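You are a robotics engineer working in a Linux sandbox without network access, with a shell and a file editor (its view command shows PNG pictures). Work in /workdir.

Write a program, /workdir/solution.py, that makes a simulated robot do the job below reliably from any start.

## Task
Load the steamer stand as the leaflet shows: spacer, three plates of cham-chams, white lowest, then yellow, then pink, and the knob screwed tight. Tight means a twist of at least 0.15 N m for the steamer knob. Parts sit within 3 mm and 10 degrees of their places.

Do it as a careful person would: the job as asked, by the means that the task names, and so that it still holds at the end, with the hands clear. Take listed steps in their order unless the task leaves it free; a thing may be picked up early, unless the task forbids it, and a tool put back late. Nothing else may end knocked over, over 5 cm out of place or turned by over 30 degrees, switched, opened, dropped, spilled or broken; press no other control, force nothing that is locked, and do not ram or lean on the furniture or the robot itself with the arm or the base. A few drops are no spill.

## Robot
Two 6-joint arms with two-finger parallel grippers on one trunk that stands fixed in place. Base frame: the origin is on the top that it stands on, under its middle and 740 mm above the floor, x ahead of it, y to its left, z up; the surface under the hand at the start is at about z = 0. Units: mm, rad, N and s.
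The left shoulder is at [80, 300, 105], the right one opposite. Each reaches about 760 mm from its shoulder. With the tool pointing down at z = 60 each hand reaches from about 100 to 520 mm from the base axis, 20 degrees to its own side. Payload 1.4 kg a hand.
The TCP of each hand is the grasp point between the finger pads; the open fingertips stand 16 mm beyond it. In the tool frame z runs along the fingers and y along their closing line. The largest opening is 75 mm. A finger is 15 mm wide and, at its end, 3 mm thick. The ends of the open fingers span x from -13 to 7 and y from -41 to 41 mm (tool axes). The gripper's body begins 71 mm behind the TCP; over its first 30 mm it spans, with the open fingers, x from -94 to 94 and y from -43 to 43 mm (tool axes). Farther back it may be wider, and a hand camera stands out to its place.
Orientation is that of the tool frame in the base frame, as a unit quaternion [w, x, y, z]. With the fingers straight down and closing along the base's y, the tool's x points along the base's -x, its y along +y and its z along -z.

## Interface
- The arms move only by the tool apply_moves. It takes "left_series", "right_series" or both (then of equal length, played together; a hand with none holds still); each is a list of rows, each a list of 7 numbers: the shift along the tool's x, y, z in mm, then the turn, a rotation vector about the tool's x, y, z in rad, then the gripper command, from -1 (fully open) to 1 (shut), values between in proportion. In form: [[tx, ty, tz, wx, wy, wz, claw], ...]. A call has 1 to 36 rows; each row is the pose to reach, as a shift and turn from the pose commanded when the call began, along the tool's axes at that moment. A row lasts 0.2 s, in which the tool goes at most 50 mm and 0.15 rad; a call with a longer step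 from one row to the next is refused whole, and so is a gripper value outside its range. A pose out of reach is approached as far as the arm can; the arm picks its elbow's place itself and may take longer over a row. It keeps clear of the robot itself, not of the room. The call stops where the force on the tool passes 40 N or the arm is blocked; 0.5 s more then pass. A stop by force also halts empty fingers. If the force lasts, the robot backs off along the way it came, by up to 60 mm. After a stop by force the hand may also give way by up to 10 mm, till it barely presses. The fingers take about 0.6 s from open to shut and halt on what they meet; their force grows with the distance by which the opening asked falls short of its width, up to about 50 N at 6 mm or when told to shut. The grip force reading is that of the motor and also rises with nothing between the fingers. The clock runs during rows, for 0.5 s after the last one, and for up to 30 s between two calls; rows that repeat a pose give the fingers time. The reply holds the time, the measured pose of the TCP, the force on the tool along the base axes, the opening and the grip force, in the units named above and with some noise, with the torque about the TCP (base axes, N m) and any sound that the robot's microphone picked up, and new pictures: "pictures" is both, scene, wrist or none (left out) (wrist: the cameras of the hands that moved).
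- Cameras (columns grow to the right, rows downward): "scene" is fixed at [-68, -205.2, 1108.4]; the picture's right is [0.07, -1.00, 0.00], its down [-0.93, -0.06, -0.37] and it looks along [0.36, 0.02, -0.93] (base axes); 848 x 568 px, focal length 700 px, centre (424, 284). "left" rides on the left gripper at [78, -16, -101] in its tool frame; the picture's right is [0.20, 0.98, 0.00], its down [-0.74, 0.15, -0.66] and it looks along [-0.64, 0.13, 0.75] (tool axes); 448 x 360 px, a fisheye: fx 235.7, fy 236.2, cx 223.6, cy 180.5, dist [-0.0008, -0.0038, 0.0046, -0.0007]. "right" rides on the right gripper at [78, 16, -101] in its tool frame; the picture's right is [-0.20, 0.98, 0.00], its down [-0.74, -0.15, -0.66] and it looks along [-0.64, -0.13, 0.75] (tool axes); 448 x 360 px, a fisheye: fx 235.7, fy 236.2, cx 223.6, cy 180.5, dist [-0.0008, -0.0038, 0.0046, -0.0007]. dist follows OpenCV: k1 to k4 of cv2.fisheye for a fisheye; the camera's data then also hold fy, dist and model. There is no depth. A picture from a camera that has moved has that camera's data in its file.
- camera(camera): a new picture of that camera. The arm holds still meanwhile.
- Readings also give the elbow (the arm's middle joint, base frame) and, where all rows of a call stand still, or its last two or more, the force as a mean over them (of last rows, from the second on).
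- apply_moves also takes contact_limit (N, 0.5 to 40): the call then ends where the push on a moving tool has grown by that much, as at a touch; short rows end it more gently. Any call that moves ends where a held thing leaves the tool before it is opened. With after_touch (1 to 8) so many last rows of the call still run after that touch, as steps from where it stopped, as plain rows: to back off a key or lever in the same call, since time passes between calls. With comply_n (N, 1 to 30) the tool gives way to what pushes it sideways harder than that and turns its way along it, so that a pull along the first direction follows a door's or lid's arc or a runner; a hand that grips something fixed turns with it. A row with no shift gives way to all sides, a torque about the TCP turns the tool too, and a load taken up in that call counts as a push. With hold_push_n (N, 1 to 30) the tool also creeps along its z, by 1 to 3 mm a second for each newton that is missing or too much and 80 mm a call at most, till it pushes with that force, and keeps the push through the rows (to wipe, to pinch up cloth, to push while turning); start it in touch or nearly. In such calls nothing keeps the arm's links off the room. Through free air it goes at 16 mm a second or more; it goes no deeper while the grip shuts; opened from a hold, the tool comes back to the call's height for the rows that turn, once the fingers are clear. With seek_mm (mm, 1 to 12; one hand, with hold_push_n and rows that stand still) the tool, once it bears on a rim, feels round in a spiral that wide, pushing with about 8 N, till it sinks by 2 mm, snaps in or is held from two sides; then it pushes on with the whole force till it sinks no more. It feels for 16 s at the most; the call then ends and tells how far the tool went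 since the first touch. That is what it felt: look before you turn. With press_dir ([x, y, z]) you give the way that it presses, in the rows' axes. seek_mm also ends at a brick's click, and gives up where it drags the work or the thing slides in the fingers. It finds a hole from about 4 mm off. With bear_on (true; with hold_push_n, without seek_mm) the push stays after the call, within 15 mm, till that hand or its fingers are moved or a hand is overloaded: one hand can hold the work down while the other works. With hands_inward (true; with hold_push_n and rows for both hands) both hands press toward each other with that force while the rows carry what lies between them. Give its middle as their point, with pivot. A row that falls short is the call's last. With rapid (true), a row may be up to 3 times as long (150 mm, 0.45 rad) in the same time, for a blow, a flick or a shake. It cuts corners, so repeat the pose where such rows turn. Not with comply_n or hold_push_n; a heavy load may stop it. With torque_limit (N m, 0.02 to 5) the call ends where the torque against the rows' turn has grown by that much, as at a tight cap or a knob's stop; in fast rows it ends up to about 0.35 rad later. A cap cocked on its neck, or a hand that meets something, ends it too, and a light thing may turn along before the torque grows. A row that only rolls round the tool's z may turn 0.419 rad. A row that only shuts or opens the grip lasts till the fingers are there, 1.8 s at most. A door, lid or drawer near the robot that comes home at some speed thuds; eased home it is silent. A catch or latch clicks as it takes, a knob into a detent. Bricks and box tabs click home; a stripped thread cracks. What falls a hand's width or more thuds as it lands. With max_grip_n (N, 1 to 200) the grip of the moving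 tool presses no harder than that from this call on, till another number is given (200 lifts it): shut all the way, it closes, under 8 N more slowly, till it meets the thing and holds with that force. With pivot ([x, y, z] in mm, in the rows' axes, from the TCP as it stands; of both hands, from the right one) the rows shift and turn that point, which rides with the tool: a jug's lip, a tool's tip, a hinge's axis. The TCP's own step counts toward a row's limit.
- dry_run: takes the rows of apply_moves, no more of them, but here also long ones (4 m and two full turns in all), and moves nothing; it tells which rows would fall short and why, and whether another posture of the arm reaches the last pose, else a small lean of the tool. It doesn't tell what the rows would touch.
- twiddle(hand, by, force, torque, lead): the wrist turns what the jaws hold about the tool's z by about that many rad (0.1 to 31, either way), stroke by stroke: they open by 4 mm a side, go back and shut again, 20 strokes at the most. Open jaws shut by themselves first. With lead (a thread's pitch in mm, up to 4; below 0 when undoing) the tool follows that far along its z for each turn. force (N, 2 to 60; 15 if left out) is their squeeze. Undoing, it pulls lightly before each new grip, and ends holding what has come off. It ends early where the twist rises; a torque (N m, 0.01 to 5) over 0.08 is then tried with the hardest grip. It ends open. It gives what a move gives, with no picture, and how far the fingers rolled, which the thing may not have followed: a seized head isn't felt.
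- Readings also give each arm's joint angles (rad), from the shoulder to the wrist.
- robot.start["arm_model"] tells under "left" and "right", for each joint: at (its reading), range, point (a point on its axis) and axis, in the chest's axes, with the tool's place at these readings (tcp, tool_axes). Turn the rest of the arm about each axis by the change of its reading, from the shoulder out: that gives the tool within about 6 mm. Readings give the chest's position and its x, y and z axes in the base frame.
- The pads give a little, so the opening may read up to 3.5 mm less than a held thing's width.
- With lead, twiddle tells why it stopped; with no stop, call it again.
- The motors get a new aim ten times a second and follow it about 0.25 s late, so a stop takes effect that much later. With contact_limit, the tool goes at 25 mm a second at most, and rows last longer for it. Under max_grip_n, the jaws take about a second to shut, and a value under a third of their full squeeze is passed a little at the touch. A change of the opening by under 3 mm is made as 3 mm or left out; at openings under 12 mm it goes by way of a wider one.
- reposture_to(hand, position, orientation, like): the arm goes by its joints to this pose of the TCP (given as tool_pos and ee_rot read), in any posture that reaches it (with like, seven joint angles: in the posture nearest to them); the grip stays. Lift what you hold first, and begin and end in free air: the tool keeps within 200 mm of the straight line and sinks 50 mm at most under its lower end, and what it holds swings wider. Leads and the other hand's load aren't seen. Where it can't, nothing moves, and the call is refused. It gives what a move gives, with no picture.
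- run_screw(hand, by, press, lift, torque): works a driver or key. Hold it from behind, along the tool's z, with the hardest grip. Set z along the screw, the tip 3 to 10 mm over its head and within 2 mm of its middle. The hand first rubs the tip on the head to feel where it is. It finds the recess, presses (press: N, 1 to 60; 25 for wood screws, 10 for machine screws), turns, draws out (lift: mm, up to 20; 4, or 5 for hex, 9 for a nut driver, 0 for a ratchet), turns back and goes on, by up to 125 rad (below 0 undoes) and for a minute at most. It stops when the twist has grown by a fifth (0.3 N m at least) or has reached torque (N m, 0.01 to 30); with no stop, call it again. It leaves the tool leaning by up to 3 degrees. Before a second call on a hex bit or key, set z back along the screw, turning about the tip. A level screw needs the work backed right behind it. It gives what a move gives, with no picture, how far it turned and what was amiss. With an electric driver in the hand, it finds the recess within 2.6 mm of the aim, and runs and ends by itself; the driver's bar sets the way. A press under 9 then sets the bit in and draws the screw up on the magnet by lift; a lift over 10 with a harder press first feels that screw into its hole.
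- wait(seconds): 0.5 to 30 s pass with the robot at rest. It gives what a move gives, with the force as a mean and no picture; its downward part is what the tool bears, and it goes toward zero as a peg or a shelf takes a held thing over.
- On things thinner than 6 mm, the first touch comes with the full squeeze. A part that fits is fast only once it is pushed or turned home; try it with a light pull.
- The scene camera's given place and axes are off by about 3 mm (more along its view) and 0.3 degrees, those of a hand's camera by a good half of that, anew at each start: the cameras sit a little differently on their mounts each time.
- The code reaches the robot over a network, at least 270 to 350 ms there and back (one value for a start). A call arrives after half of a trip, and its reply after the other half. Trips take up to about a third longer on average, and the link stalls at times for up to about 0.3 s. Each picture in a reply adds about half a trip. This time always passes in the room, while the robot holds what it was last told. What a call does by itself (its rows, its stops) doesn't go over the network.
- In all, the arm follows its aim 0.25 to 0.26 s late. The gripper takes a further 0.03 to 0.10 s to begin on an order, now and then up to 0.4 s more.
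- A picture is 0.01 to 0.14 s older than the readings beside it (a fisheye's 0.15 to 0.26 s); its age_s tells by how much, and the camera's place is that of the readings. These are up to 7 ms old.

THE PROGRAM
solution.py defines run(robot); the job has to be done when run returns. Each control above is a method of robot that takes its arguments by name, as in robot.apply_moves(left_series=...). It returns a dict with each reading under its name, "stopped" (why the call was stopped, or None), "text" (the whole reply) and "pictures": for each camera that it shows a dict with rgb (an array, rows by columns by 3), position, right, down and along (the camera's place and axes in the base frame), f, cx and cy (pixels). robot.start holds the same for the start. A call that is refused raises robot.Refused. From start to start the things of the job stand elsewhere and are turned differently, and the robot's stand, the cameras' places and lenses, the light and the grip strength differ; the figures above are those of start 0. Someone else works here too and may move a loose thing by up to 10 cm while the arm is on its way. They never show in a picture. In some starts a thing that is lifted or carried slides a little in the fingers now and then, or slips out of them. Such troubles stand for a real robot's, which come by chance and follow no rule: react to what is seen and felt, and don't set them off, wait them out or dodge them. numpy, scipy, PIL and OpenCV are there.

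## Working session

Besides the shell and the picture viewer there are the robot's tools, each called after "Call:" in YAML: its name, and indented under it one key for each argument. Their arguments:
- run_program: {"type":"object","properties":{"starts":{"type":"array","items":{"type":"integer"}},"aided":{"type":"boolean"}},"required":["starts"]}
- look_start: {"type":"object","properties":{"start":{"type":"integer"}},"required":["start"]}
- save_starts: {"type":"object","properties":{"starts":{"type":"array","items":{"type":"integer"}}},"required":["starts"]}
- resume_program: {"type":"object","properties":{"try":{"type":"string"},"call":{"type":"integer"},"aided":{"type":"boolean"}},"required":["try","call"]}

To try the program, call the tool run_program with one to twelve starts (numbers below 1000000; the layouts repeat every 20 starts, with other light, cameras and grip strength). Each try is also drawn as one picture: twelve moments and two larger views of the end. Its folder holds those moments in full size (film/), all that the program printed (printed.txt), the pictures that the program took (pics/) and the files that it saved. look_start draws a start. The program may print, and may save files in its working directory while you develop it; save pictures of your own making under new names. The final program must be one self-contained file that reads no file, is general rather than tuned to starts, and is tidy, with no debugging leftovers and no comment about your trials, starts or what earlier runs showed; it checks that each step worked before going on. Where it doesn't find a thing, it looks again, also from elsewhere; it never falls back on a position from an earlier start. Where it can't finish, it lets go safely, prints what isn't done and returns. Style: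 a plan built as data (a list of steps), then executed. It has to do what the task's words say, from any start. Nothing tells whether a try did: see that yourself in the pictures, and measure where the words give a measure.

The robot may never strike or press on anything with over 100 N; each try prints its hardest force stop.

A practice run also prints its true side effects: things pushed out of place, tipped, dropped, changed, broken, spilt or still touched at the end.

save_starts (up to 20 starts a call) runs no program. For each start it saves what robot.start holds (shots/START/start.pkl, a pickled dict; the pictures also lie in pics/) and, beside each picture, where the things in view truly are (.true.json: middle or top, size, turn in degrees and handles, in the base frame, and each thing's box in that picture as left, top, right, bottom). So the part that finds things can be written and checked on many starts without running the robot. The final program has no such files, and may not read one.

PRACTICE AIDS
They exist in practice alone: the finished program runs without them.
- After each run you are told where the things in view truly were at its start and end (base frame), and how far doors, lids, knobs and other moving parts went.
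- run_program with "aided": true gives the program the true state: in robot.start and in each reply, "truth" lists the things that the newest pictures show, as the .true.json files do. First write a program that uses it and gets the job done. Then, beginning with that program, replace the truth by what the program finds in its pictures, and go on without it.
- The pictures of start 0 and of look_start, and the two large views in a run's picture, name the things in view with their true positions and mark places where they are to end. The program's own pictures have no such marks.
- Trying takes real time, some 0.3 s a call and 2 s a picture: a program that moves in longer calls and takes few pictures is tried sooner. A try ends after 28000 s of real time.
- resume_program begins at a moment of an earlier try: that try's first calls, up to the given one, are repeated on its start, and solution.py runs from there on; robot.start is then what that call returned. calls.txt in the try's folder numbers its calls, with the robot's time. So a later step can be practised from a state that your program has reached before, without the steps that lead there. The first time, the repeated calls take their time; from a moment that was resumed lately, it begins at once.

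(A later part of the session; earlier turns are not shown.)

```bash
cd /workdir/dev; cat src/d_view.py src/e_parts.py
```

```text
# ---------------------------------------------------------------- pictures

FINGER = np.array([(8, -1, 17), (-8, -1, 17), (8, 4, 17), (9, 7, -5), (9, 30, -50), (9, 0, -55),
                   (-90, 1, -48), (-90, 30, -48)], float)


def blur(image, sigma):
    return cv2.GaussianBlur(image, (0, 0), sigma)


class View:
    """A picture from a hand's camera, and where it was taken from."""

    def __init__(self, picture, arm):
        self.lens, self.arm, self.state = picture, arm, arm.state
        self.rgb = picture["rgb"].astype("float32")
        self.soft = blur(self.rgb, 0.6)
        self.logs = np.log(self.soft + 10)
        smooth = np.log(blur(self.rgb, 1.0) + 6)
        self.green = smooth[..., 1] - np.maximum(smooth[..., 0], (smooth[..., 0] + smooth[..., 2]) / 2)
        self.tints = np.dstack([self.logs[..., 1], 2 * self.green])
        bright = np.log(self.rgb.mean(2) + 8)
        self.specks = blur(bright, 1.8) - blur(bright, 0.8)
        self.seen = {}
        self.update()
        self.free = self.past_the_robot(arm.opening)
        greens = self.green[(self.free > 0) & (self.green > 0.22)]
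        self.table = np.clip((self.green - 0.42 * (np.median(greens) if greens.size else 0.4)) / 0.1 + 0.5, 0, 1)

    def update(self):
        """Take up the newest calibration."""
        self.tool = chain(self.arm.foot, self.arm.joints(*self.state)[0])[0]
        self.T = self.tool @ self.arm.eye
        self.at = self.T[:3, 3]

    def place(self, thing):
        """Where this picture showed the thing; None if it didn't."""
        return self.T @ self.seen[thing] if thing in self.seen else None

    def past_the_robot(self, opening):
        """A mask of the pixels in which no part of the robot stands."""
        rows, columns = np.indices(self.green.shape)
        free = (np.hypot(columns - self.lens["cx"], rows - self.lens["cy"]) < 245).astype("uint8")
        parts = [(FINGER + (0, opening / 2, 0)) * (1, sign, 1) for sign in (1, -1)]
        parts.append(grid((-90, 9), (-opening / 2 - 32, opening / 2 + 32), (-46, -140)))
        share = np.linspace(0, 1, 8)[:, None, None, None]
        for part in parts:
            self.hide(free, carry(self.tool, (part[:, None] * share + part * (1 - share)).reshape(-1, 3)))
        for foot in (*FOOT.values(), np.zeros(3)):
            self.hide(free, turned((42, 0), (42, 70), (42, 140)) + foot * (1, 1, 0))
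        return cv2.erode(free, np.ones((5, 5), "uint8"), borderValue=0)

    def hide(self, mask, points):
        ahead = unit(points - self.at) @ self.T[:3, 2] > 0.1
        if ahead.sum() > 2:
            cv2.fillConvexPoly(mask, cv2.convexHull(np.round(self.project(points[ahead])).astype("int32")), 0)

    def without(self, things, before=None):
        """The same view with the things masked out, or only those parts that may hide the point `before`."""
        view = copy.copy(self)
        view.free = self.free.copy()
        for part in (part for thing in things for part in thing.parts()):
            middle = part.mean(0)
            if before is None or part[:, 2].min() > before[2] or (
                    part[:, 2].max() > before[2] and norm(middle - self.at) < norm(before - self.at)):
                self.hide(view.free, part + 1.5 * unit(part - middle))
        return view

    def unmasked(self):
        view = copy.copy(self)
        view.free = np.ones_like(self.free)
        return view

    def bend(self, angle):
        k, square = self.lens["dist"], angle**2
        return 1 + square * (k[0] + square * (k[1] + square * (k[2] + square * k[3])))

    def project(self, points):
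        X, lens = (points - self.at) @ self.T[:3, :3], self.lens
        out = np.hypot(X[..., 0], X[..., 1]) + 1e-9
        angle = np.minimum(np.arctan2(out, X[..., 2]), 1.5)
        return (lens["cx"], lens["cy"]) + X[..., :2] * (angle * self.bend(angle) / out)[..., None] * (lens["f"], lens["fy"])

    def rays(self, uv):
        lens = self.lens
        offset = (uv - (lens["cx"], lens["cy"])) / (lens["f"], lens["fy"])
        angle = norm(offset, axis=-1, keepdims=True)
        angle = angle / self.bend(angle)
        return np.concatenate([unit(offset) * np.sin(angle), np.cos(angle)], -1) @ self.T[:3, :3].T

    def on_level(self, uv, height):
        rays = self.rays(uv)
        return self.at + rays * (height - self.at[2]) / np.minimum(rays[..., 2:], -1e-3)

    def pick(self, image, uv, order=1):
        if image.ndim == 3:
            return np.stack([self.pick(image[..., k], uv, order) for k in range(image.shape[2])], -1)
        return ndimage.map_coordinates(image, [uv[..., 1], uv[..., 0]], order=order, mode="nearest")

    def shows(self, uv):
        return self.pick(self.free, uv, 0) > 0

    def overhead(self, points, steepest=25):
        """The pixels of points on the table, and which of them show from at least that many degrees above."""
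        uv = self.project(points)
        return uv, self.shows(uv) & (unit(self.at - points)[..., 2] > math.sin(rad(steepest)))

    def across(self, points, along, outward):
        """The pixels of points on a contour, and its normals in the picture."""
        uv = self.project(points)
        normal = unit((self.project(points + 0.1 * along) - uv)[:, ::-1] * (1, -1))
        return uv, normal * np.sign(((self.project(points + 0.1 * outward) - uv) * normal).sum(1))[:, None]

    def edges(self, image, uv, normal, width, sign):
        """The steepest rise (sign 1), fall (-1) or change (0) within `width` px along each normal."""
        steps = np.arange(-width - 0.5, width + 0.6, 0.5)
        profile = self.pick(image, uv[:, None] + normal[:, None] * steps[:, None])
        slope = profile[:, 2:] - profile[:, :-2]
        slope = sign * slope if sign else norm(np.atleast_3d(slope), axis=2)
        best, row = slope[:, 1:-1].argmax(1) + 1, np.arange(len(uv))
        a, b, c = (slope[row, best + k] for k in (-1, 0, 1))
        found = uv + normal * (steps[best + 1] + 0.25 * np.clip((a - c) / np.minimum(a - 2 * b + c, -1e-9), -2, 2))[:, None]
        return found, b * ((b >= a) & (b >= c) & self.shows(found))

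    def spots(self, uv, width):
        """The darkest speck within `width` px of each pixel."""
        steps = np.arange(-width, width + 0.01, 0.125)
        around = grid(steps, steps)
        depth = self.pick(self.specks, uv[:, None] + around, 3)
        best = around[depth.argmax(1)]
        return uv + best, depth.max(1) * (np.abs(best).max(1) < width - 0.1) * self.shows(uv)


class Fit:
    """A pose fitted to features, each a point of the thing that should lie on a line in the picture."""

    def __init__(self, T, features, view, widths, guess, stray, swell=0.3, noise=0.5):
        """features(view, T, width) gives named groups of (points, normals, pixels, 1 on an outline else 0).
        The fit starts at T. `stray` is how far the guess may be off, `swell` how far outlines may (px)."""
        firmness, swell = np.diag(np.r_[stray, swell]**-2.0), 0.0
        for width in widths:
            groups = features(view, T, width)
            X, normal, uv = (np.concatenate([group[k] for group in groups.values()]) for k in range(3))
            names = np.concatenate([[name] * len(group[0]) for name, group in groups.items()])
            outer = np.concatenate([[group[3]] * len(group[0]) for group in groups.values()])
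            for _ in range(4):
                near = nudged(T, np.eye(7, 6, -1) * 1e-4)
                misses = ((view.project(carry(near, X)) - uv) * normal).sum(-1)
                miss, J = misses[0] + swell * outer, np.c_[(misses[1:] - misses[0]).T * 1e4, outer]
                weight = 1 / (1 + (miss / max(0.5, width / 4))**2) / noise**2
                spread = np.linalg.inv(J.T @ (weight[:, None] * J) + firmness)
                step = -spread @ (J.T @ (weight * miss) + firmness @ np.r_[off_guess(T, guess), swell])
                T, swell = nudged(T, step[:6]), swell + step[6]
        self.T, self.at, self.spread, self.plain = T, T[:3, 3], spread[:6, :6], False
        self.score = np.exp(-2 * miss**2).sum() - swell**2 * firmness[6, 6]
        self.met = {name: int((np.abs(miss[np.flatnonzero(names.astype(str) == name)]) < 0.8).sum()) for name in groups}

    def turn_unknown(self):
        self.spread[5, 5] = 100.0
        return self


def off_guess(T, guess):
    """The shift and lean of T from the guess; its turn about its own axis is left to the features."""
    return np.r_[T[:3, 3] - guess[:3, 3], np.cross(guess[:3, 2], T[:3, 2])]


def fourfold(points):
    return np.vstack([points @ spin(2, k * QUARTER).T for k in range(4)])


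def level_edge(view, T, shape, image, width, sign, least, outline=0):
    """Features on an edge that runs level in the thing's own frame."""
    X, outward = shape
    uv, normal = view.across(carry(T, X), np.cross(UP, outward) @ T[:3, :3].T, outward @ T[:3, :3].T)
    found, strength = view.edges(image, uv, normal, width, sign)
    keep = strength > least
    return X[keep], normal[keep], found[keep], outline


def silhouette(view, T, cloud, count, image, width, sign, least):
    """Features on the outline of a convex cloud."""
    X, uv, normal = outline(view, T, cloud, count)
    found, strength = view.edges(image, uv, normal, width, sign)
    keep = strength > least
    return X[keep], normal[keep], found[keep], 1


def loose(shift, height, lean, yaw=10.0):
    return np.array([shift, shift, height, lean, lean, yaw])


def outline(view, T, cloud, count):
    """Points on the silhouette of a convex cloud: in its own frame, as pixels, and the normals there."""
    uv = view.project(carry(T, cloud))
    ring = cv2.convexHull(uv.astype("float32"), returnPoints=False)[:, 0]
    ring = np.r_[ring, ring[0]]
    sides = np.diff(uv[ring], axis=0)
    run = np.r_[0, np.cumsum(norm(sides, axis=1))]
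    at = (np.arange(count) + 0.5) * run[-1] / count
    X = np.column_stack([np.interp(at, run, values) for values in cloud[ring].T])
    return X, view.project(carry(T, X)), unit(sides[np.searchsorted(run, at) - 1, ::-1] * (1, -1))


# ---------------------------------------------------------------- each kind of thing in a picture

DOTS = fourfold(grid(45.85 + 7.98 * np.arange(-2, 3), (-4.5, 4.5), [POCKET_FLOOR]))
BASE_FACE = (58.1, 8.0)
QUARTER_TURNS = rad(np.arange(-45, 45, 0.5))


def square(half, height, count, share):
    """Points along the middle `share` of a square's sides, and the way out from each."""
    return (fourfold(grid([half], np.linspace(-half, half, count) * share, [height])),
            fourfold(np.tile([1.0, 0, 0], (count, 1))))


def seek_disc(view, T, radius, height, doubt):
    """T shifted by up to `doubt` so that a disc lies on something that stands out from the green table."""
    steps = np.arange(-doubt, doubt + 1, 3)
    shifts = grid(steps, steps, np.arange(-2, 3) * doubt / 5)
    X, outward = circle(radius, height, 60)
    X, outward = carry(T, X), outward @ T[:3, :3].T
    normal = view.across(X, np.cross(T[:3, 2], outward), outward)[1]
    uv = view.project(X + shifts[:, None])
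    seen = view.shows(uv)
    step = np.clip(view.pick(view.green, uv + 2.5 * normal) - view.pick(view.green, uv - 2.5 * normal), -0.15, 0.15)
    return shifted(T, shifts[((step * seen).sum(1) / (seen.sum(1) + 10)).argmax()])


def disc_edge(view, T, radius, height, width):
    image, least = (view.logs[..., 2], 0.03) if width > 3 else (view.soft[..., 2], 2)
    return level_edge(view, T, circle(radius, height, 120), image, width, -1, least, 1)


def bore_edge(view, T, height, width):
    return level_edge(view, T, square(BORE_HALF, height, 5, 0.6), view.soft[..., 1], width, 1, 6)


def plate_rim(view, T, width):
    return {"rim": disc_edge(view, T, PLATE_RIM, PLATE_TOP, max(width, 2.5))}


def plate_features(view, T, width):
    found, depth = view.spots(view.project(carry(T, DOTS)), min(width, 2))
    keep = depth > 0.008
    dots = np.repeat(DOTS[keep], 2, 0), np.tile(np.eye(2), (keep.sum(), 1)), np.repeat(found[keep], 2, 0), 0
    return plate_rim(view, T, width) | {"dots": dots}


def plate_turned(view, T):
    """T turned about its axis so that the rows of steam holes fall on dark specks."""
    turns = T @ upright((0, 0, 0), QUARTER_TURNS)
    uv = view.project(carry(turns, DOTS))[:, None] + grid(*[range(-3, 4)] * 2)[:, None]
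    return turns[(np.clip(view.pick(view.specks, uv), -0.05, 0.04) * view.shows(uv)).mean(2).max(1).argmax()]


def fit_plate(view, guess, stray):
    """The fit tells the plate's turn only where its steam holes show."""
    T = seek_disc(view, guess, PLATE_RIM, PLATE_TOP, stray[0]) if stray[0] > 5 else guess
    rim = Fit(T, plate_rim, view, (9, 5, 2.5), guess, np.r_[stray[:5], 0.01])
    if rim.met["rim"] < 30:
        return None
    fit = Fit(plate_turned(view, rim.T), plate_features, view, (2, 1.5, 1.25), guess, np.r_[stray[:5], 1])
    uv = view.project(carry(fit.T, DOTS))
    depth = (view.pick(view.specks, uv) * view.shows(uv)).sum() / (view.shows(uv).sum() + 1)
    fit.plain = fit.met["dots"] >= 30 and depth > 0.05 and fit.met["rim"] >= 50
    return fit if fit.met["rim"] >= 30 and fit.met["dots"] >= 16 and depth > 0.035 else rim.turn_unknown()


def rod_line(view, T, width):
    """Features for the rod's axis above the spacer: where three of its edges show best, however it is turned."""
    side = np.cross(T[:3, 2], unit((view.at - T[:3, 3]) * (1, 1, 0)))
    share, offsets = np.linspace(0, 1, 36), np.arange(-width - 7, width + 7.01, 0.125)
    X = np.interp(share, (0, 1), (BASE_TOP + SPACER_HEIGHT + 8, ROD_TOP - 3))[:, None] * UP
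    uv = view.project(carry(T, X)[:, None] + offsets[:, None] * side)
    seen = view.shows(uv).all(1)
    strip = ndimage.uniform_filter1d(view.pick(view.logs, uv), 3, axis=0)
    slope = norm(np.gradient(ndimage.gaussian_filter1d(strip, 2, axis=1), axis=1), axis=2) * 8
    slope = np.sqrt(slope + 0.01) * seen[:, None]
    ends = grid(*[np.arange(-width, width + 0.01, 0.25)] * 2)
    shifts = ends[:, :1] * (1 - share) + ends[:, 1:] * share
    index = np.round((shifts + width) * 8).astype(int)[..., None] + np.arange(113)
    profile = slope[np.arange(len(X))[:, None], index].mean(1)
    corners = np.round(56 + 44 * np.sin(QUARTER_TURNS[::4, None] + (-QUARTER, 0, QUARTER))).astype(int)
    apart = np.minimum(np.abs(corners[:, 1:2] - corners[:, ::2]).min(1) / 16, 1)
    left, middle, right = np.moveaxis(profile[:, corners], -1, 0)
    best = (left + right + 0.7 * apart * (middle - np.median(profile[:, 32:81], axis=1)[:, None])).max(1).argmax()
    keep = np.flatnonzero(seen & (seen.mean() > 0.5) & (np.abs(ends[best]).max() < width))[::3]
    uv, normal = view.across(carry(T, X[keep]) + shifts[best, keep, None] * side, T[:3, 2], side)
    return X[keep], normal, uv, 0


def stand_base(view, T, width):
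    return {"rim": disc_edge(view, T, *BASE_FACE, width)}


def stand_features(view, T, width):
    return stand_base(view, T, 2.5) | {"rod": rod_line(view, T, width)}


def fit_stand(view, guess, stray):
    """The stand without plates."""
    stray = np.r_[stray[:5], 0.01]
    rim = Fit(seek_disc(view, guess, *BASE_FACE, stray[0]), stand_base, view, (7, 4, 2.5), guess, stray, swell=0.5)
    if rim.met["rim"] < 45:
        return None
    fit = Fit(rim.T, stand_features, view, (np.clip(round(100 * stray[3]), 2, 5), 2), guess, stray, swell=0.5)
    rod = view.project(carry(fit.T, np.outer(np.linspace(50, ROD_TOP, 20), UP)))
    fit.plain = fit.met["rim"] >= 75 and fit.met["rod"] >= 6 and view.pick(view.table, rod)[view.shows(rod)].mean() < 0.6
    return fit.turn_unknown() if fit.met["rim"] >= 45 else None


def sideways(view, T, doubt, step):
    """Shifts of up to `doubt` across the line of sight."""
    steps = step * np.arange(-(doubt // step), doubt // step + 1)
    return grid(steps, steps) @ np.linalg.svd((T[:3, 3] - view.at)[None])[2][1:]


def spacer_features(view, T, width):
    top = level_edge(view, T, circle(SLEEVE_RADIUS, SPACER_HEIGHT, 28), view.soft, width, 0, 4, 1)
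    return {"top": top, "bore": bore_edge(view, T, SPACER_HEIGHT, width),
            "side": silhouette(view, T, CLOUDS["spacer"], 24, view.logs, width, 0, 0.04)}


def fit_spacer(view, guess, stray):
    """First the black square of its bore is sought, at every turn."""
    shifts = sideways(view, guess, min(1.5 * stray[:3].max(), 12), 0.7)
    tries = shifted(guess @ upright((0, 0, 0), QUARTER_TURNS[::20, None]), shifts).reshape(-1, 4, 4)
    inner, outer = (view.pick(view.logs[..., 1], view.project(carry(tries, square(half, SPACER_HEIGHT, 4, share)[0])))
                    for half, share in ((2.8, 0.9), (5.8, 0.75)))
    T = tries[(np.quantile(outer, 0.3, axis=1) - inner.mean(1)).argmax()]
    fit = Fit(T, spacer_features, view, (2, 1.5, 1.5), guess, np.r_[stray[:5], 0.3])
    fit.plain = fit.met["bore"] >= 17 and fit.met["top"] >= 22
    return fit if fit.met["bore"] >= 10 and fit.met["bore"] + fit.met["top"] >= 22 else None


def knob_features(view, T, width):
    features = {}
    for part, other, count in (("knob", "neck", 40), ("neck", "knob", 24)):
        X, normal, found, _ = silhouette(view, T, CLOUDS[part], count, view.tints, width, 0, 0.03)
        _, uv, outward = outline(view, T, CLOUDS[other], 30)
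        keep = ((view.project(carry(T, X))[:, None] - uv) * outward).sum(2).max(1) > 1
        features[part] = X[keep], normal[keep], found[keep], 1
    return features


def fit_knob(view, guess, stray):
    T = seek_outline(view, guess, "knob", 1.5 * stray[:3].max(), [0], view.table)
    fit = Fit(T, knob_features, view, (3, 2, 1.5), guess, np.r_[stray[:5], 0.01], swell=0.5)
    inner, around = (colours_at(view, fit.T, "knob", share) for share in (0.7, 2.2))
    fit.plain = fit.met["knob"] >= 18 and sum(fit.met.values()) >= 25 and np.median(inner[:, 1]) < np.median(around[:, 1]) + 0.25
    return fit.turn_unknown() if fit.met["knob"] + fit.met["neck"] >= 16 else None


def seek_outline(view, T, kind, doubt, turns, image):
    """T shifted by up to `doubt` and turned so that `image` rises outward all round the thing."""
    shifts, tries = sideways(view, T, doubt, norm(view.at - T[:3, 3]) / 130), []
    for turn in turns:
        turned_T = pose(T[:3, 3], spin(2, turn) @ T[:3, :3])
        X, _, normal = outline(view, turned_T, CLOUDS[kind], 28)
        uv = view.project(carry(turned_T, X) + shifts[:, None])
        step = view.pick(image, uv + 2 * normal) - view.pick(image, uv - 2 * normal)
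        score = (np.tanh(step / 0.4) * view.shows(uv)).sum(1)
        tries.append((score.max(), shifted(turned_T, shifts[score.argmax()])))
    return max(tries, key=lambda scored: scored[0])[1]


def sweet_features(view, T, width):
    return {"outline": silhouette(view, T, CLOUDS["sweet"], 48, view.soft[..., 0], width, -1, 3)}


def fit_sweet(view, guess, stray):
    turns = rad(np.arange(-90, 90, 15) if stray[5] > 0.5 else (-12, 0, 12) if stray[5] > 0.25 else [0])
    T = seek_outline(view, guess, "sweet", 1.5 * stray[:3].max(), turns, -view.logs[..., 0])
    fit = Fit(T, sweet_features, view, (3, 2, 1.5), guess, stray)
    shown = view.shows(outline(view, fit.T, CLOUDS["sweet"], 48)[1]).sum()
    fit.plain = fit.met["outline"] >= 35
    return fit if fit.met["outline"] >= max(14, 0.55 * shown) else None


def colours_at(view, T, kind, share):
    """The log colours along a thing's outline, shrunk or grown by that share."""
    uv = outline(view, T, CLOUDS[kind], 24)[1]
    return view.pick(view.logs, uv.mean(0) + share * (uv - uv.mean(0)))


def sweet_colour(view, T):
    red, green, blue = np.median(colours_at(view, T, "sweet", 0.55), axis=0)
    return "yellow" if green - blue > 0.2 else "pink" if red + blue - 2 * green > 0.2 else "white"


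FITS = {"plate": fit_plate, "stand": fit_stand, "spacer": fit_spacer, "knob": fit_knob, "sweet": fit_sweet}
```

```bash
cd /workdir/dev; cat src/f_find.py
```

```text
# ---------------------------------------------------------------- finding things and keeping track of them

COLOURS = ("white", "yellow", "pink")
WANTED = {("stand", None): 1, ("plate", None): 3, ("spacer", None): 1, ("knob", None): 1} | {
    ("sweet", colour): 4 for colour in COLOURS}
DISCS = {"plate": (PLATE_RIM, PLATE_TOP), "stand": BASE_FACE}


def disc(radius):
    n = int(radius)
    return (np.hypot(*np.mgrid[-n:n + 1, -n:n + 1]) <= radius).astype("uint8")


class TopView:
    """A picture redrawn on a level at some height."""

    CELL = 3.0

    def __init__(self, view, height):
        steps = np.arange(-450, 451, self.CELL)
        self.view, self.spots = view, grid(steps, steps, [height]).reshape(len(steps), -1, 3) + view.at * (1, 1, 0)
        self.uv, seen = view.overhead(self.spots, 28)
        self.seen = seen.astype("float32")

    def mean(self, image, inner, outer):
        """Round each spot, the image's mean between two radii, and the share of that ring which shows."""
        ring = disc(outer / self.CELL).astype("float32")
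        ring *= np.hypot(*(np.indices(ring.shape) - len(ring) // 2)) >= inner / self.CELL
        total, shown = (cv2.filter2D(layer, -1, ring / ring.sum(), borderType=cv2.BORDER_CONSTANT)
                        for layer in (self.view.pick(image, self.uv) * self.seen, self.seen))
        return total / np.maximum(shown, 1e-3), shown

    def blobs(self, image, inner, ring, shown, least):
        """Spots round which the image is higher within `inner` than on the ring, the plainest first."""
        (within, shown_within), (around, shown_around) = self.mean(image, 0, inner), self.mean(image, *ring)
        score = (within - around) * (shown_within > shown) * (shown_around > 0.7 * shown)
        peaks = (score > least) & (score == ndimage.maximum_filter(score, int(2 * ring[0] / self.CELL)))
        return self.spots[peaks][np.argsort(-score[peaks])]


def likely_spots(view, kind):
    """Where the picture may show a thing of that kind."""
    if kind in DISCS:
        radius = DISCS[kind][0]
        return TopView(view, 9).blobs(1 - view.table, radius - 7, (radius + 8, radius + 18), 0.55, 0.55)[:4]
    if kind == "sweet":
        return TopView(view, 14).blobs(view.logs[..., 0], 9, (26, 34), 0.8, 0.2)[:20]
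    return TopView(view, 14).blobs(1 - view.table, 7, (30, 38), 0.8, 0.35)[:10]


def fit_lying(view, thing, doubt):
    """A resting cham-cham, tried in each way that it can lie; the picture votes on them."""
    if thing.askew:
        return fit_sweet(view, thing.T, loose(doubt, 2, 0.3, 0.3))
    T, fits = thing.T, {}
    for k in np.argsort(-thing.votes, kind="stable")[:1 if thing.votes.max() - np.sort(thing.votes)[-2] > 40 else 4]:
        middle = view.on_level(view.project(T[:3, 3]), thing.bed + ROLL_HEIGHTS[k])
        guess = pose(middle, spin(2, yaw_of(T)) @ spin(0, ROLLS[k]))
        if fit := fit_sweet(view, guess, loose(2, 1, 0.02, 0.2) if fits else loose(doubt, 1, 0.02, 0.3)):
            fits[k], T = fit, fit.T
    if not fits:
        return None
    best = max(fits.values(), key=lambda fit: fit.score)
    if best.score > 28 and thing.votes.max() - np.sort(thing.votes)[-2] <= 40:
        thing.votes += [max(fits[k].score - best.score, -20) if k in fits else -20 for k in range(len(ROLLS))]
    best.T = upright(best.at, yaw_of(best.T))
    return best


class Eyes:
    """Keeps the room up to date with what the hands' cameras show."""

    def __init__(self, room):
        self.room, self.calibration = room, Calibration(room.arms)
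        self.practice = dict.fromkeys(room.arms, 0)
        self.sought, self.hunches = list(DISCS), []

    def doubt(self, arm):
        """How far from its known place a thing may show in this arm's pictures."""
        return 7 + 40 / (1 + self.practice[arm])**1.5

    def missing(self):
        return [wanted for wanted, count in WANTED.items()
                if len(self.room.all(*wanted)) < count and wanted[0] in self.sought]

    def look(self, arm):
        view = arm.look()
        self.follow(view, self.room.things)
        self.discover(view)
        self.push_wall(view)
        return view

    def refresh(self, view):
        self.calibration.solve()
        view.update()
        for thing in self.room.things:
            if thing.mark:
                thing.T = thing.mark.T
                self.room.lay(thing)
        if stand := self.room.one("stand"):
            for thing in self.room.things:
                if thing.stacked:
                    thing.T = stand.T @ thing.seat

    def sightings_of(self, mark):
        return [sighting for sighting in self.calibration.sightings if sighting.mark is mark]

    def follow(self, view, things):
        """Measure anew those of the things that the picture should show, and forget any that has gone."""
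        top = self.room.top
        for thing in [t for t in things if t is top or (t.mark and not (top and t.kind == "stand"))]:
            far, large = norm(view.at - thing.at), thing.kind in DISCS
            known = len(self.sightings_of(thing.mark))
            if far > (460 if large else 380 if known < 6 else 230):
                continue
            points = thing.parts()[0]
            clear = view.without([t for t in self.room.things if t is not thing], points.mean(0))
            uv, shown = clear.overhead(points, 18)
            if shown.mean() < (0.4 if large else 0.7):
                continue
            if fit := self.measure(clear, thing, self.doubt(view.arm) + (15 if large else 4) * (known == 1)):
                self.record(view, thing, fit)
            elif thing.mark and far < 330 and shown.mean() > 0.85:
                if view.pick(view.table, uv.mean(0) + 0.7 * (uv - uv.mean(0))).mean() > (0.3 if large else 0.9):
                    self.room.things.remove(thing)
        self.refresh(view)

    @staticmethod
    def measure(view, thing, doubt):
        if thing.kind == "sweet":
            return fit_lying(view, thing, doubt)
        stray = loose(doubt, doubt, doubt / 400 + 0.04 * thing.stacked) if thing.kind in DISCS else loose(doubt, 1, 0.02)
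        return FITS[thing.kind](view, thing.T, stray)

    def record(self, view, thing, fit):
        """Pass a sighting on to the calibration. Of a small thing only the direction counts."""
        view.seen[thing] = inverse(view.T) @ fit.T
        owner, height, spread = thing, 0.0, fit.spread.copy()
        far, sight = norm(fit.at - view.at), unit(fit.at - view.at)
        if thing.stacked:
            owner, height = self.room.one("stand"), thing.seat[2, 3]
            spread += np.diag(np.r_[0.3, 0.3, 0.5, rad([1.5, 1.5, 2])]**2)
            if abs(fit.at[2] - height) > 2 + self.doubt(view.arm) / 4:
                return
        elif thing.kind not in DISCS:
            spread = np.diag([*[(0.4 + far / 300)**2] * 3, 9, 9, spread[5, 5] + (far / 5000)**2])
            spread[:3, :3] += 900 * np.outer(sight, sight)
        off = norm(np.cross(fit.at - thing.at, sight))
        if self.doubt(view.arm) < 10 and len(self.sightings_of(owner.mark)) > 1 and off > 4 + far / 80:
            owner.mark = Landmark(pose(fit.at, owner.T[:3, :3]), owner.mark.height, owner.mark.doubt)
        self.calibration.add(view, owner.mark, fit.T, spread, height, math.pi if thing.kind == "sweet" else QUARTER)
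        self.practice[view.arm] += thing.kind in DISCS

    def discover(self, view):
        """Look for what is missing. What isn't plain enough is kept as a hunch."""
        room, doubt = self.room, self.doubt(view.arm)
        for kind in sorted({kind for kind, _ in self.missing()}, key=("plate", "stand", "sweet", "spacer", "knob").index):
            large, clear = kind in DISCS, view.without(room.things)
            for spot in likely_spots(clear, kind):
                if norm(view.at - spot) > 440 or not self.may_lie_at(kind, spot):
                    continue
                bed = BOARD_TOP * (room.off_board(spot) < 0)
                middle = view.on_level(view.project(spot), bed + (9 if large else 10 if kind == "sweet" else 15))
                guess = upright([*middle[:2], bed + 10 * (kind == "sweet")])
                fit = FITS[kind](view if large else clear, guess,
                                 loose(doubt, doubt, doubt / 400) if large else loose(7, 2, 0.03))
                if not fit or abs(fit.at[2] - guess[2, 3]) > doubt or not self.may_lie_at(kind, fit.at):
                    continue
                thing = Thing(kind, fit.T, sweet_colour(view, fit.T) if kind == "sweet" else None)
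                if not fit.plain:
                    self.hunches.append(thing)
                elif (kind, thing.colour) in self.missing():
                    room.put(thing, upright([*fit.at[:2], guess[2, 3]], yaw_of(fit.T)))
                    room.things.append(thing)
                    self.record(view, thing, fit)
                    self.refresh(view)

    def may_lie_at(self, kind, point):
        """Whether the place is within reach and free of everything that is known."""
        room, point, size = self.room, point * (1, 1, 0), DISCS[kind][0] - 25 if kind in DISCS else 4
        return (min(gap(point, foot) for foot in FOOT.values()) < 680 and point[0] > 0
                and all(t.distance(point + 8 * UP) > size for t in room.things if t.kind != "board" and t.at[2] < 30)
                and (kind in DISCS or room.to_cards[room.cells(point)] > 0))

    def push_wall(self, view):
        """The wall on the left stands beyond the plates, and beyond the farthest bare table that has been seen."""
        edges = [self.room.left_wall] + [plate.at[1] + PLATE_RIM + 12 for plate in self.room.loose("plate")]
        if view.at[1] > self.room.left_wall - 400:
            top = TopView(view, 0)
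            share, shown = top.mean(view.table, 0, 20)
            edges += list(top.spots[(share > 0.9) & (shown > 0.9), 1] + 18 - 1.5 * self.doubt(view.arm))
        self.room.left_wall = max(edges)

    def chart(self, views):
        """Map what isn't bare table: the board, the upright cards and the low clutter."""
        room, cell, x = self.room, Room.CELL, Room.SPOTS[..., 0]
        votes, bare = np.zeros((2, *x.shape))
        for view in views:
            view.update()
            uv, shown = view.without(room.things).overhead(Room.SPOTS)
            votes, bare = votes + shown, bare + shown * view.pick(view.table, uv)
        covered = bare < 0.35 * votes
        room.things = [thing for thing in room.things if thing.kind != "board"]
        if (T := board_on(np.where(votes > 0, covered, 0.5))) is not None:
            room.things.append(Thing("board", T))
        covered &= (room.off_board(Room.SPOTS) > 10) & (Room.SPOTS[..., 1] < room.left_wall)
        cards = ndimage.binary_opening(covered & (x > Room.FAR), disc(20 / cell))
        room.to_cards = cell * (ndimage.distance_transform_edt(~cards) - ndimage.distance_transform_edt(cards))
        if not cards.any():
            room.to_cards = Room.FAR - x
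        clutter = np.zeros(x.shape, "uint8")
        low = ndimage.binary_opening(covered & (x > 110) & (x <= Room.FAR), disc(1)).astype("uint8")
        for contour in cv2.findContours(low, cv2.RETR_EXTERNAL, cv2.CHAIN_APPROX_SIMPLE)[0]:
            if cv2.contourArea(cv2.convexHull(contour)) * cell**2 > 5000:
                cv2.fillConvexPoly(clutter, cv2.convexHull(contour), 1)
        room.heights = clutter * np.minimum(8 + cell * ndimage.distance_transform_edt(clutter), Room.CLUTTER)


def board_on(covered):
    """The pose of the square board on a map of the table, if there is one."""
    covered, tries = blur(covered.astype("float32"), 1.0), []
    (inner, _), (outer, _) = (square(BOARD_HALF + d, 0, 15, 0.9) for d in (-5, 5))

    def score(T):
        within, around = (ndimage.map_coordinates(covered, np.moveaxis(
            (carry(T, ring) - Room.SPOTS[0, 0])[..., :2] / Room.CELL, -1, 0), order=1) for ring in (inner, outer))
        return (within - around).mean(-1)

    filled = ndimage.uniform_filter(covered, int(1.8 * BOARD_HALF / Room.CELL))[::2, ::2] > 0.8
    places = Room.SPOTS[::2, ::2][filled & (Room.SPOTS[::2, ::2, 0] < Room.FAR)]
    if not len(places):
        return None
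    tries = [upright(places, yaw) for yaw in QUARTER_TURNS[::8]]
    best = max((T[score(T).argmax()] for T in tries), key=score)
    x, y, yaw = grid(np.arange(-6, 7), np.arange(-6, 7), rad(np.arange(-3, 3.1, 0.5))).T
    near = upright(best[:3, 3] + np.c_[x, y, 0 * x], yaw_of(best) + yaw)
    return near[score(near).argmax()] if score(near).max() > 0.5 else None
```

```bash
cd /workdir/dev; cat src/g_choose.py src/h_survey.py; cat dbg.py s1.py t34.py
```

```text
# ---------------------------------------------------------------- choosing how to stand and how to hold

GRIP_HEIGHT = {"spacer": 21.0, "plate": 33.0, "knob": 29.0}
GRIP_WIDTH = {"spacer": 18.0, "plate": 18.0, "knob": 32.0, "sweet": 24.0}
RISE = 45.0


def bearing(arm, point):
    return math.atan2(point[1] - FOOT[arm.side][1], point[0] - FOOT[arm.side][0])


def vantages(arm, point, distances, skip=()):
    """Clear poses that show `point` past the fingertips: also their joints, lines of sight and distances."""
    heading, tilt, distance = grid(rad(np.arange(-105, 106, 15)), rad(np.arange(-10, 51, 10)), distances).T
    axes, eye = hand_axes(heading + bearing(arm, point), tilt), arm.eye[:3, 3]
    sight = axes @ unit(80 * UP - eye)
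    T = pose(point - sight * distance[:, None] - axes @ eye, axes)
    q = arm.reach(T)
    line = point - (sight * distance[:, None])[:, None] * np.linspace(0.2, 0.9, 24)[:, None]
    good = (arm.leeway(q) > 0.02) & (arm.travel_clearance(q) > TRAVEL_GAP + 4) & (sight[:, 2] < -0.45)
    good &= np.min([t.distance(line).min(1) for t in arm.room.things if t not in (*skip, arm.held)] + [distance], 0) > 8
    return T[good], q[good], sight[good], distance[good]


def lookouts(arm):
    """Clear poses all over the arm's side of the table, and their joints."""
    swing, out, heading, tilt, height = grid(rad(np.arange(-100, 101, 20)), (190, 270, 350, 420),
                                             rad([-90, -45, 0, 45, 90]), rad([8, 20, 32]), (150, 205)).T
    T = pose(FOOT[arm.side] * (1, 1, 0) + out[:, None] * flat(swing) + np.outer(height, UP),
             hand_axes(swing + heading, tilt))
    q = arm.reach(T)
    good = (arm.leeway(q) > 0.02) & (arm.travel_clearance(q) > TRAVEL_GAP + 5)
    return T[good], q[good]


def coverage(arm, T, spots):
    """How well the camera shows each spot on the table, from 0 to 1, with the tool at T."""
    rays = carry(inverse(T), spots) - arm.eye[:3, 3]
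    distance, height = norm(rays, axis=-1), (T @ arm.eye)[..., 2, 3:]
    ahead, aside = np.arctan2(-rays[..., 0], rays[..., 2]), np.abs(rays[..., 1]) / distance
    return np.clip((480 - distance) / 120, 0, 1) * (ahead > 0.03) * (ahead < 0.66) * (aside < 0.66) * (
        height > 0.55 * distance)


def round_grasps(thing):
    """Tool poses in the frame of an upright round part, and what each costs."""
    heading, tilt = grid(rad(np.arange(0, 360, 7.5)), rad([15, 20, 25, 30, 35, 40, 45, 50])).T
    return pose(GRIP_HEIGHT[thing.kind] * UP, hand_axes(heading, tilt)), np.abs(tilt - rad(30)) * 4


def sweet_grasps(lengthwise=False):
    """Tool poses in the frame of a cham-cham that lies flat; the fingertips end a little below its middle."""
    heading, tilt, bank = grid(np.array([0, math.pi]) + QUARTER * lengthwise, rad(np.arange(-32, 49, 8)),
                               rad([-24, -16, -8, 0, 8, 16, 24]) * (0.4 if lengthwise else 1)).T
    sideways = 3.0 * np.sin(2 * np.clip(tilt, -0.6, 0.6))
    depth = 5.5 - 7 * np.abs(np.sin(bank))
    on_pad = np.c_[sideways, 0 * tilt, 16 - (depth - np.abs(np.sin(tilt)) * (7 - np.abs(sideways))) / np.cos(tilt)]
    on_pad[:, 2] = np.minimum(on_pad[:, 2], 13)
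    axes = hand_axes(heading, tilt, bank)
    return pose(-(axes @ on_pad[..., None])[..., 0], axes), 2.5 * tilt**2 + 14 * bank**2


def effort(arm, T, opening, skip=(), cargo=None, rise=RISE):
    """What it costs to come straight down to each pose; infinite where that can't be done."""
    cost = np.zeros(len(T))
    for lift in (0, rise, rise / 2):
        alive = np.flatnonzero(np.isfinite(cost))
        q = arm.reach(shifted(T[alive], lift * UP))
        free, leeway = arm.clearance(q, opening, skip, -3, cargo if lift else None), arm.leeway(q)
        cost[alive] += np.where((free > 0.5) & (leeway > 0.015),
                                np.maximum(7 - free, 0)**2 / 20 + np.maximum(0.12 - leeway, 0) * 8, np.inf)
    return cost


# ---------------------------------------------------------------- looking round

class Scout:
    """Takes the hands' cameras to where there is something to see."""

    SPOTS = grid(np.arange(50, 640, 25), np.arange(-750, 900, 25), [0])

    def __init__(self, room, eyes):
        self.room, self.eyes, self.tried = room, eyes, []

    @property
    def arms(self):
        """The arms that have been calibrated."""
        return [arm for arm in self.room.arms if self.eyes.practice[arm] >= 2]

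    def use(self, arm):
        for other in self.room.arms:
            if other is not arm:
                other.park()

    def look_from(self, arm, T):
        self.use(arm)
        arm.travel(T)
        return self.eyes.look(arm)

    def sweep(self, arms, interest, done, laps):
        """Look from one place after another, each the best for the spots not yet seen, until done()."""
        visited, views = [], []
        for _ in range(laps):
            unseen = interest * (np.min([gap(self.SPOTS, FOOT[arm.side]) for arm in arms], 0) < 660)
            while not done():
                if closer := self.follow_hunch(arms):
                    views += closer
                    continue
                offers = []
                for arm in arms:
                    T, q = lookouts(arm)
                    gain = coverage(arm, T, self.SPOTS) @ (unseen * (self.SPOTS[:, 1] < self.room.left_wall + 300))
                    for earlier in visited:
                        gain *= norm(difference(T, earlier) * (1, 1, 1, 100, 100, 100), axis=1) > 75
                    worth = gain * (gain > 5) / (900 + norm((q - arm.q) * JOINT_REACH, axis=1) + 1200 * arm.parked)
                    offers += [(worth.max(), arm, T[worth.argmax()])] if worth.any() else []
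                if not offers:
                    break
                _, arm, T = max(offers, key=lambda offer: offer[0])
                visited.append(T)
                try:
                    views.append(self.look_from(arm, T))
                    unseen = unseen * (1 - coverage(arm, T, self.SPOTS))
                except Setback:
                    continue
        return views

    def follow_hunch(self, arms):
        """Take a closer look at something that may be a missing thing."""
        while self.eyes.hunches:
            hunch = self.eyes.hunches.pop(0)
            if (any(kind == hunch.kind for kind, _ in self.eyes.missing()) and self.eyes.may_lie_at(hunch.kind, hunch.at)
                    and all(gap(hunch.at, at) > 40 for at in self.tried)):
                self.tried.append(hunch.at)
                for arm in sorted(arms, key=lambda arm: gap(hunch.at, FOOT[arm.side]) + 200 * arm.parked):
                    if views := self.tour(arm, hunch.at * (1, 1, 0) + 12 * UP, 1):
                        return views
        return []

    def tour(self, arm, point, count, skip=(), distances=(200, 250, 300, 360), liking=lambda sight: 0):
        """Look at a point from as many directions, as different as the arm can make them."""
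        T, q, sight, far = vantages(arm, point, distances, skip)
        worth, views = liking(sight) - far / 500 - 3 * np.maximum(sight[:, 2] + 0.7, 0), []
        novelty = np.full(len(T), 9.0)
        for _ in range(min(count, len(T))):
            k = (worth + novelty - norm((q - arm.q) * JOINT_REACH, axis=1) / 3000).argmax()
            novelty = np.minimum(novelty, norm(sight - sight[k], axis=1) + 0.15 * norm(q - q[k], axis=1))
            try:
                views.append(self.look_from(arm, T[k]))
            except Setback:
                worth[k] = -99
        return views

    def find_discs(self):
        """Find the stand and the plates from high up, then calibrate each arm on them."""
        room = self.room
        self.views = self.sweep(room.arms, np.ones(len(self.SPOTS)), lambda: not self.eyes.missing(), 3)
        self.require_all()
        room.heights = np.minimum(room.heights, Room.CLUTTER)
        for arm in room.arms:
            near = sorted(room.things, key=lambda thing: gap(thing.at, FOOT[arm.side]))
            for thing, count in zip(near, (2, 2) if gap(near[1].at, FOOT[arm.side]) < 600 else (3,)):
                self.views += self.tour(arm, thing.at, count, [thing])

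    def find_small_things(self):
        """Look over the table round the stand, map it, and find everything else in those pictures."""
        eyes, stand = self.eyes, self.room.one("stand")
        near = (gap(self.SPOTS, stand.at) < 500) & (self.SPOTS[:, 1] < stand.at[1] + 250)
        self.views += self.sweep(self.arms, 1.0 * near, lambda: False, 1)
        views, eyes.sought = [view for view in self.views if view.arm in self.arms], list(FITS)
        eyes.chart(views)
        for view in views[::-1]:
            view.update()
            eyes.discover(view)
        for view in views:
            view.update()
            eyes.follow(view, [thing for thing in self.room.loose() if thing.kind != "plate" and thing not in view.seen])
        eyes.chart(views)
        self.search(stand.at)

    def search(self, near):
        """Find whatever is missing, beginning round where it was last."""
        self.tried = []
        if self.eyes.missing():
            interest = 0.3 + 3 * (gap(self.SPOTS, near) < 150)
            self.sweep(self.arms, interest, lambda: not self.eyes.missing(), 3)
            self.require_all()

    def require_all(self):
        if missing := self.eyes.missing():
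            raise Stuck("cannot find the " + ", ".join(str(Thing(kind, None, colour)) for kind, colour in missing))

    def make_sure_of_roll(self, thing):
        """Look at a cham-cham from the sides, from where its likeliest two rolls differ most in width."""
        def liking(sight):
            across = unit(np.cross(sight, thing.T[:3, 0])) @ thing.T[:3, :3]
            first, second = ((across @ spin(0, roll) @ CLOUDS["sweet"].T).max(1) for roll in ROLLS[np.argsort(-thing.votes)[:2]])
            return 0.6 * np.abs(first - second) - 1.5 * (sight @ thing.T[:3, 0])**2

        for turn in range(3):
            if thing.askew or thing.roll_is_sure or thing not in self.room.things:
                return
            arms = sorted(self.arms, key=lambda arm: gap(thing.at, FOOT[arm.side]) + 150 * arm.parked)
            self.tour(arms[turn // 2 % len(arms)], thing.at, 1, [thing], (160, 200, 250), liking)
import pickle,time
np.set_printoptions(suppress=True,precision=2,linewidth=200)
VIEWS=[]; TAG=['']
def keep(v,tag,**kw):
    a=v.arm; VIEWS.append(dict(tag=tag,pic=v.lens,side=a.side,state=v.state,opening=a.opening,errors=a.errors.copy(),told_eye=a.told_eye,truth=a.reply.get('truth'),first=a.first_motors,time=a.reply['time'],
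        held=a.held and (a.held.kind,a.held.colour,a.hold),things=[(t.kind,t.colour,t.T.copy(),t.seat) for t in a.room.things],**kw)); return v
_look=Arm.look
def _keeping(self):
    import sys; f=sys._getframe(1); names=[]
    while f and len(names)<2:
        if f.f_code.co_name not in ('look','look_from','tour','sweep','<lambda>','<listcomp>'): names.append(f.f_code.co_name)
        f=f.f_back
    return keep(_look(self),TAG[0] or '/'.join(names))
Arm.look=_keeping
def dump(): pickle.dump(VIEWS,open('views.pkl','wb'))
def extra(r): return [x for x in r['text'].split('\n') if not x.startswith(('left_','right_','chest','time','left joints','right joints','truth','pictures'))]
def say(a,tag,T=None):
    r=a.reply; print('%-10s'%tag,'t%.0f'%r['time'],'at',a.T[:3,3],'' if T is None else difference(a.T,T)*[1,1,1,57,57,57],'F',r.get(a.side+'_mean force',r[a.side+'_wrist_force']),'Tz',r[a.side+'_ft_torque'][2],'op',a.opening,r[a.side+'_gripper_force'],*extra(r))
KIND={'steamer stand':('stand',84),'spacer sleeve':('spacer',12),'steamer plate':('plate',20),'steamer knob':('knob',16)}
def from_truth(t):
    k,h=KIND.get(t['name'],('sweet',0)); return Thing(k,upright(np.array(t['centre'])-h*UP,rad(t['yaw'])),t['name'].split()[0] if k=='sweet' else None)
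def truth(a,name,near=None):
    return [(t['centre'],t['yaw'],t.get('tilt')) for t in a.reply.get('truth',[]) if name in t['name'] and (near is None or gap(t['centre'],near)<70)]
def run(robot):
  try:
    room=Room(); room.arms=[Arm(robot,side,room) for side in FOOT]; eyes=Eyes(room); sc=Scout(room,eyes)
    for arm in room.arms: arm.slide(pose([*arm.T[:2,3],215],hand_axes(0,rad(30))),15)
    sc.find_discs(); n=len(VIEWS); sc.find_small_things(); m=len(VIEWS)
    for t in room.loose('sweet'): sc.make_sure_of_roll(t)
    print('views',n,m,len(VIEWS),list(eyes.practice.values()),'cpu',round(time.process_time()))
  finally:
    dump(); pickle.dump(dict(things=[(t.kind,t.colour,t.T,t.votes) for t in room.things],heights=room.heights,to_cards=room.to_cards,wall=room.left_wall,errors={a.side:a.errors for a in room.arms},practice=list(eyes.practice.values())),open('room.pkl','wb'))
exec(open('/workdir/dev/off.py').read())
import sys
def compare(room,AT):
    out=[]
    for t in room.things:
        if t.kind=='board': out.append('board %s %.0f'%(t.at[:2].round(),np.degrees(yaw_of(t.T)))); continue
        m=[x for x in AT if (x['name'] in KIND or 'cham' in x['name']) and from_truth(x).kind==t.kind and from_truth(x).colour==t.colour and gap(x['centre'],t.at)<25]
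        if not m: out.append('%s@%s?'%(t,t.at[:2].round())); continue
        x=from_truth(m[0]); d=t.at-x.at; tilt=m[0].get('tilt',0); dy=np.degrees(wrap(yaw_of(t.T)-yaw_of(x.T),math.pi if t.kind=='sweet' else QUARTER))*(t.kind not in('knob','stand'))
        if norm(d)>2.5 or abs(dy)>4 or t.kind=='sweet' and (tilt%180 or t.askew or t.roll or not t.roll_is_sure):
            out.append('%s d%s y%.0f'%(t,d.round(),dy)+(' tilt%d %s'%(tilt,'askew' if t.askew else (t.votes-t.votes.max()).round()) if t.kind=='sweet' else ''))
    return out
if __name__=='__main__':
  for run in sys.argv[1:]:
    room,eyes,views=replay(run); V=[]; t0=time.time()
    for v in views: eyes.follow(v,room.things); eyes.discover(v); eyes.push_wall(v); V.append(v)
    t1=time.time(); eyes.sought=list(FITS); eyes.chart(V)
    for v in V[::-1]: v.update(); eyes.discover(v)
    for v in V: v.update(); eyes.follow(v,[t for t in room.loose() if t.kind!='plate' and t not in v.seen])
    eyes.chart(V)
    print(run,'missing',eyes.missing(),'wall',round(room.left_wall),len(eyes.calibration.sightings),'%.0fs %.0fs'%(t1-t0,time.time()-t1),len(eyes.hunches)); print('   '+'\n   '.join(compare(room,all_truth([v.rec for v in V]))))
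```

```bash
cd /workdir/dev; cat off.py fake.py; python3 t34.py 018_start9 018_start16
```

```text
# offline helpers: rebuild views from a views.pkl
exec(open('/workdir/dev/core.py').read()); exec(open('/workdir/dev/dbg.py').read())
class FakeArm(Arm):
    def __init__(s,r,errors=None):
        s.side=r['side']; s.errors=(r['errors'] if errors is None else errors).copy(); s.told_eye=r['told_eye']; s.opening=r['opening']; s._state=r['state']; s.held=None; s.first_motors=r.get('first')
    @property
    def state(s): return s._state
def records(run): return pickle.load(open('/workdir/runs/%s/views.pkl'%run,'rb'))
def load(run,final=True,only=None):
    V=records(run); E={r['side']:r['errors'] for r in V}; out=[]
    for i,r in enumerate(V):
        if only is not None and i not in only: out.append(None); continue
        v=View(r['pic'],FakeArm(r,E[r['side']] if final else None)); v.rec=r; v.tag=r['tag']; out.append(v)
    return out
def replay(run):
    V=records(run); room=Room(); A={}
    for r in V:
        if r['side'] not in A: A[r['side']]=FakeArm(r,USUAL)
    room.arms=list(A.values()); eyes=Eyes(room)
    def views():
        for r in V:
            a=A[r['side']]; a._state=r['state']; a.opening=r['opening']; v=View(r['pic'],a); v.rec=r; v.tag=r['tag']; yield v
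    return room,eyes,views()
def all_truth(V):
    T={}
    for r in V:
        for t in r['truth'] or []: T[(t['name'],tuple(t['centre']))]=t
    return list(T.values())
def crop(v,uv,h=32,k=6,g=.8,marks=(),label=''):
    x,y=np.round(uv).astype(int); im=cv2.copyMakeBorder(v.lens['rgb'],h+200,h+200,h+200,h+200,0)[y+200:y+200+2*h,x+200:x+200+2*h]
    im=cv2.resize((255*(im/255.)**g).astype('uint8'),None,fx=k,fy=k,interpolation=cv2.INTER_CUBIC)[...,::-1].copy()
    for P,c in marks:
        for p in P: cv2.circle(im,tuple(np.round((p-(x-h,y-h)+.5)*k*8).astype(int)),10,c,-1,cv2.LINE_AA,3)
    im=im[::-1,::-1].copy(); cv2.putText(im,label,(3,14),0,.45,(0,255,255),1); return im
def sheet(ims,cols,name='a'):
    ims=[cv2.resize(i,ims[0].shape[1::-1]) for i in ims]
    while len(ims)%cols: ims.append(0*ims[0])
    cv2.imwrite('/workdir/dev/v/%s.png'%name,np.vstack([np.hstack(ims[i:i+cols]) for i in range(0,len(ims),cols)]))
# a kinematic stand-in for the robot, to catch coding errors offline (pictures are the start pictures)
import pickle,sys
exec(open('/workdir/solution.py').read())
class Fake:
    class Refused(Exception): pass
    def __init__(s,n):
        s.start=pickle.load(open('/workdir/shots/%d/start.pkl'%n,'rb')); s.r=dict(s.start); s.n=0; s.T={}; s.eye={}
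        for side in FOOT:
            w,x,y,z=s.r[side+'_ee_rot']; s.T[side]=pose(s.r[side+'_tool_pos'],Rotation.from_quat([x,y,z,w]).as_matrix()); s.eye[side]=inverse(s.T[side])@camera_of(s.start['pictures'][side])
    def apply_moves(s,**k):
        s.n+=1; r=s.r=dict(s.r,stopped=None,text='',pictures={})
        for side in FOOT:
            if side+'_series' in k:
                row=np.array(k[side+'_series'][-1]); T=s.T[side]=s.T[side]@pose(row[:3],rot(row[3:6])); x,y,z,w=Rotation.from_matrix(T[:3,:3]).as_quat()
                r[side+'_tool_pos']=T[:3,3].tolist(); r[side+'_ee_rot']=[w,x,y,z]; r[side+'_opening']=(1-row[6])*37.5; C=T@s.eye[side]
                r['pictures'][side]=dict(s.start['pictures'][side],position=C[:3,3],right=C[:3,0],down=C[:3,1],along=C[:3,2])
        return r
if __name__=='__main__':
    import os; os.chdir('/tmp'); f=Fake(int(sys.argv[1])); run(f); print(f.n,'calls')
018_start9 missing [] wall 711 76 2s 4s 6
   plate d[ 2. -2. -0.] y-1
   yellow cham-cham d[-4.  1.  0.] y-2 tilt0 [  0. -10. -34. -80.]
   white cham-cham d[  4.   0. -10.] y2 tilt0 [ -1. -38.  -5.   0.]
   pink cham-cham@[ 305. -183.]?
   pink cham-cham d[-7.  8.  2.] y-9 tilt0 [ -4.   0. -15. -13.]
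   yellow cham-cham d[ -6.  -2. -10.] y-1 tilt0 [ -2. -12.   0.  -3.]
   white cham-cham d[ -4.  -4. -12.] y-0 tilt0 [  0.  -1. -19. -32.]
   white cham-cham d[-3. -1.  0.] y-1 tilt0 [  0.  -6. -59. -47.]
   yellow cham-cham d[-4.  2.  0.] y-1 tilt0 [  0. -67.  -4. -49.]
   spacer d[-1.  3.  0.] y-0
   knob@[149. 289.]?
   yellow cham-cham d[-3.  3.  0.] y-1 tilt0 [  0. -30.  -8. -40.]
   pink cham-cham d[-2.  3.  0.] y0 tilt0 [  0. -27. -16. -10.]
   pink cham-cham d[-9.  3. -0.] y-4 tilt47 [-40. -40.   0. -25.]
   white cham-cham d[-5.  4. -0.] y-1 tilt0 [0. 0. 0. 0.]
   board [357. -53.] -5
018_start16 missing [('plate', None)] wall 899 72 2s 5s 18
   pink cham-cham d[-1.  0.  0.] y-0 tilt0 [  0. -10. -50. -24.]
   yellow cham-cham d[-1. -0.  0.] y1 tilt0 [  0. -46.  -7. -12.]
   yellow cham-cham d[-1. -0.  0.] y-0 tilt0 [  0. -11. -52. -36.]
   yellow cham-cham d[-1.  0.  0.] y1 tilt0 [  0. -33. -11. -10.]
   pink cham-cham d[  4.   1. -10.] y3 tilt0 [-3.  0. -8. -6.]
   yellow cham-cham d[  4.  -2. -10.] y1 tilt0 [-7. -8. -2.  0.]
   white cham-cham d[-0. -0.  0.] y-0 tilt0 [  0. -64.  -3. -23.]
   pink cham-cham d[ 0. -1.  0.] y1 tilt0 [  0. -20.  -2.  -7.]
   white cham-cham d[ 1. -1.  0.] y-0 tilt0 [  0. -21.  -8.  -8.]
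   white cham-cham d[ 1. -0.  0.] y0 tilt0 [ 0. -8. -4. -7.]
   knob@[388. 541.]?
   white cham-cham d[-0.  1. -0.] y2 tilt47 [-40.   0. -40. -31.]
   board [367. 115.] 0
```

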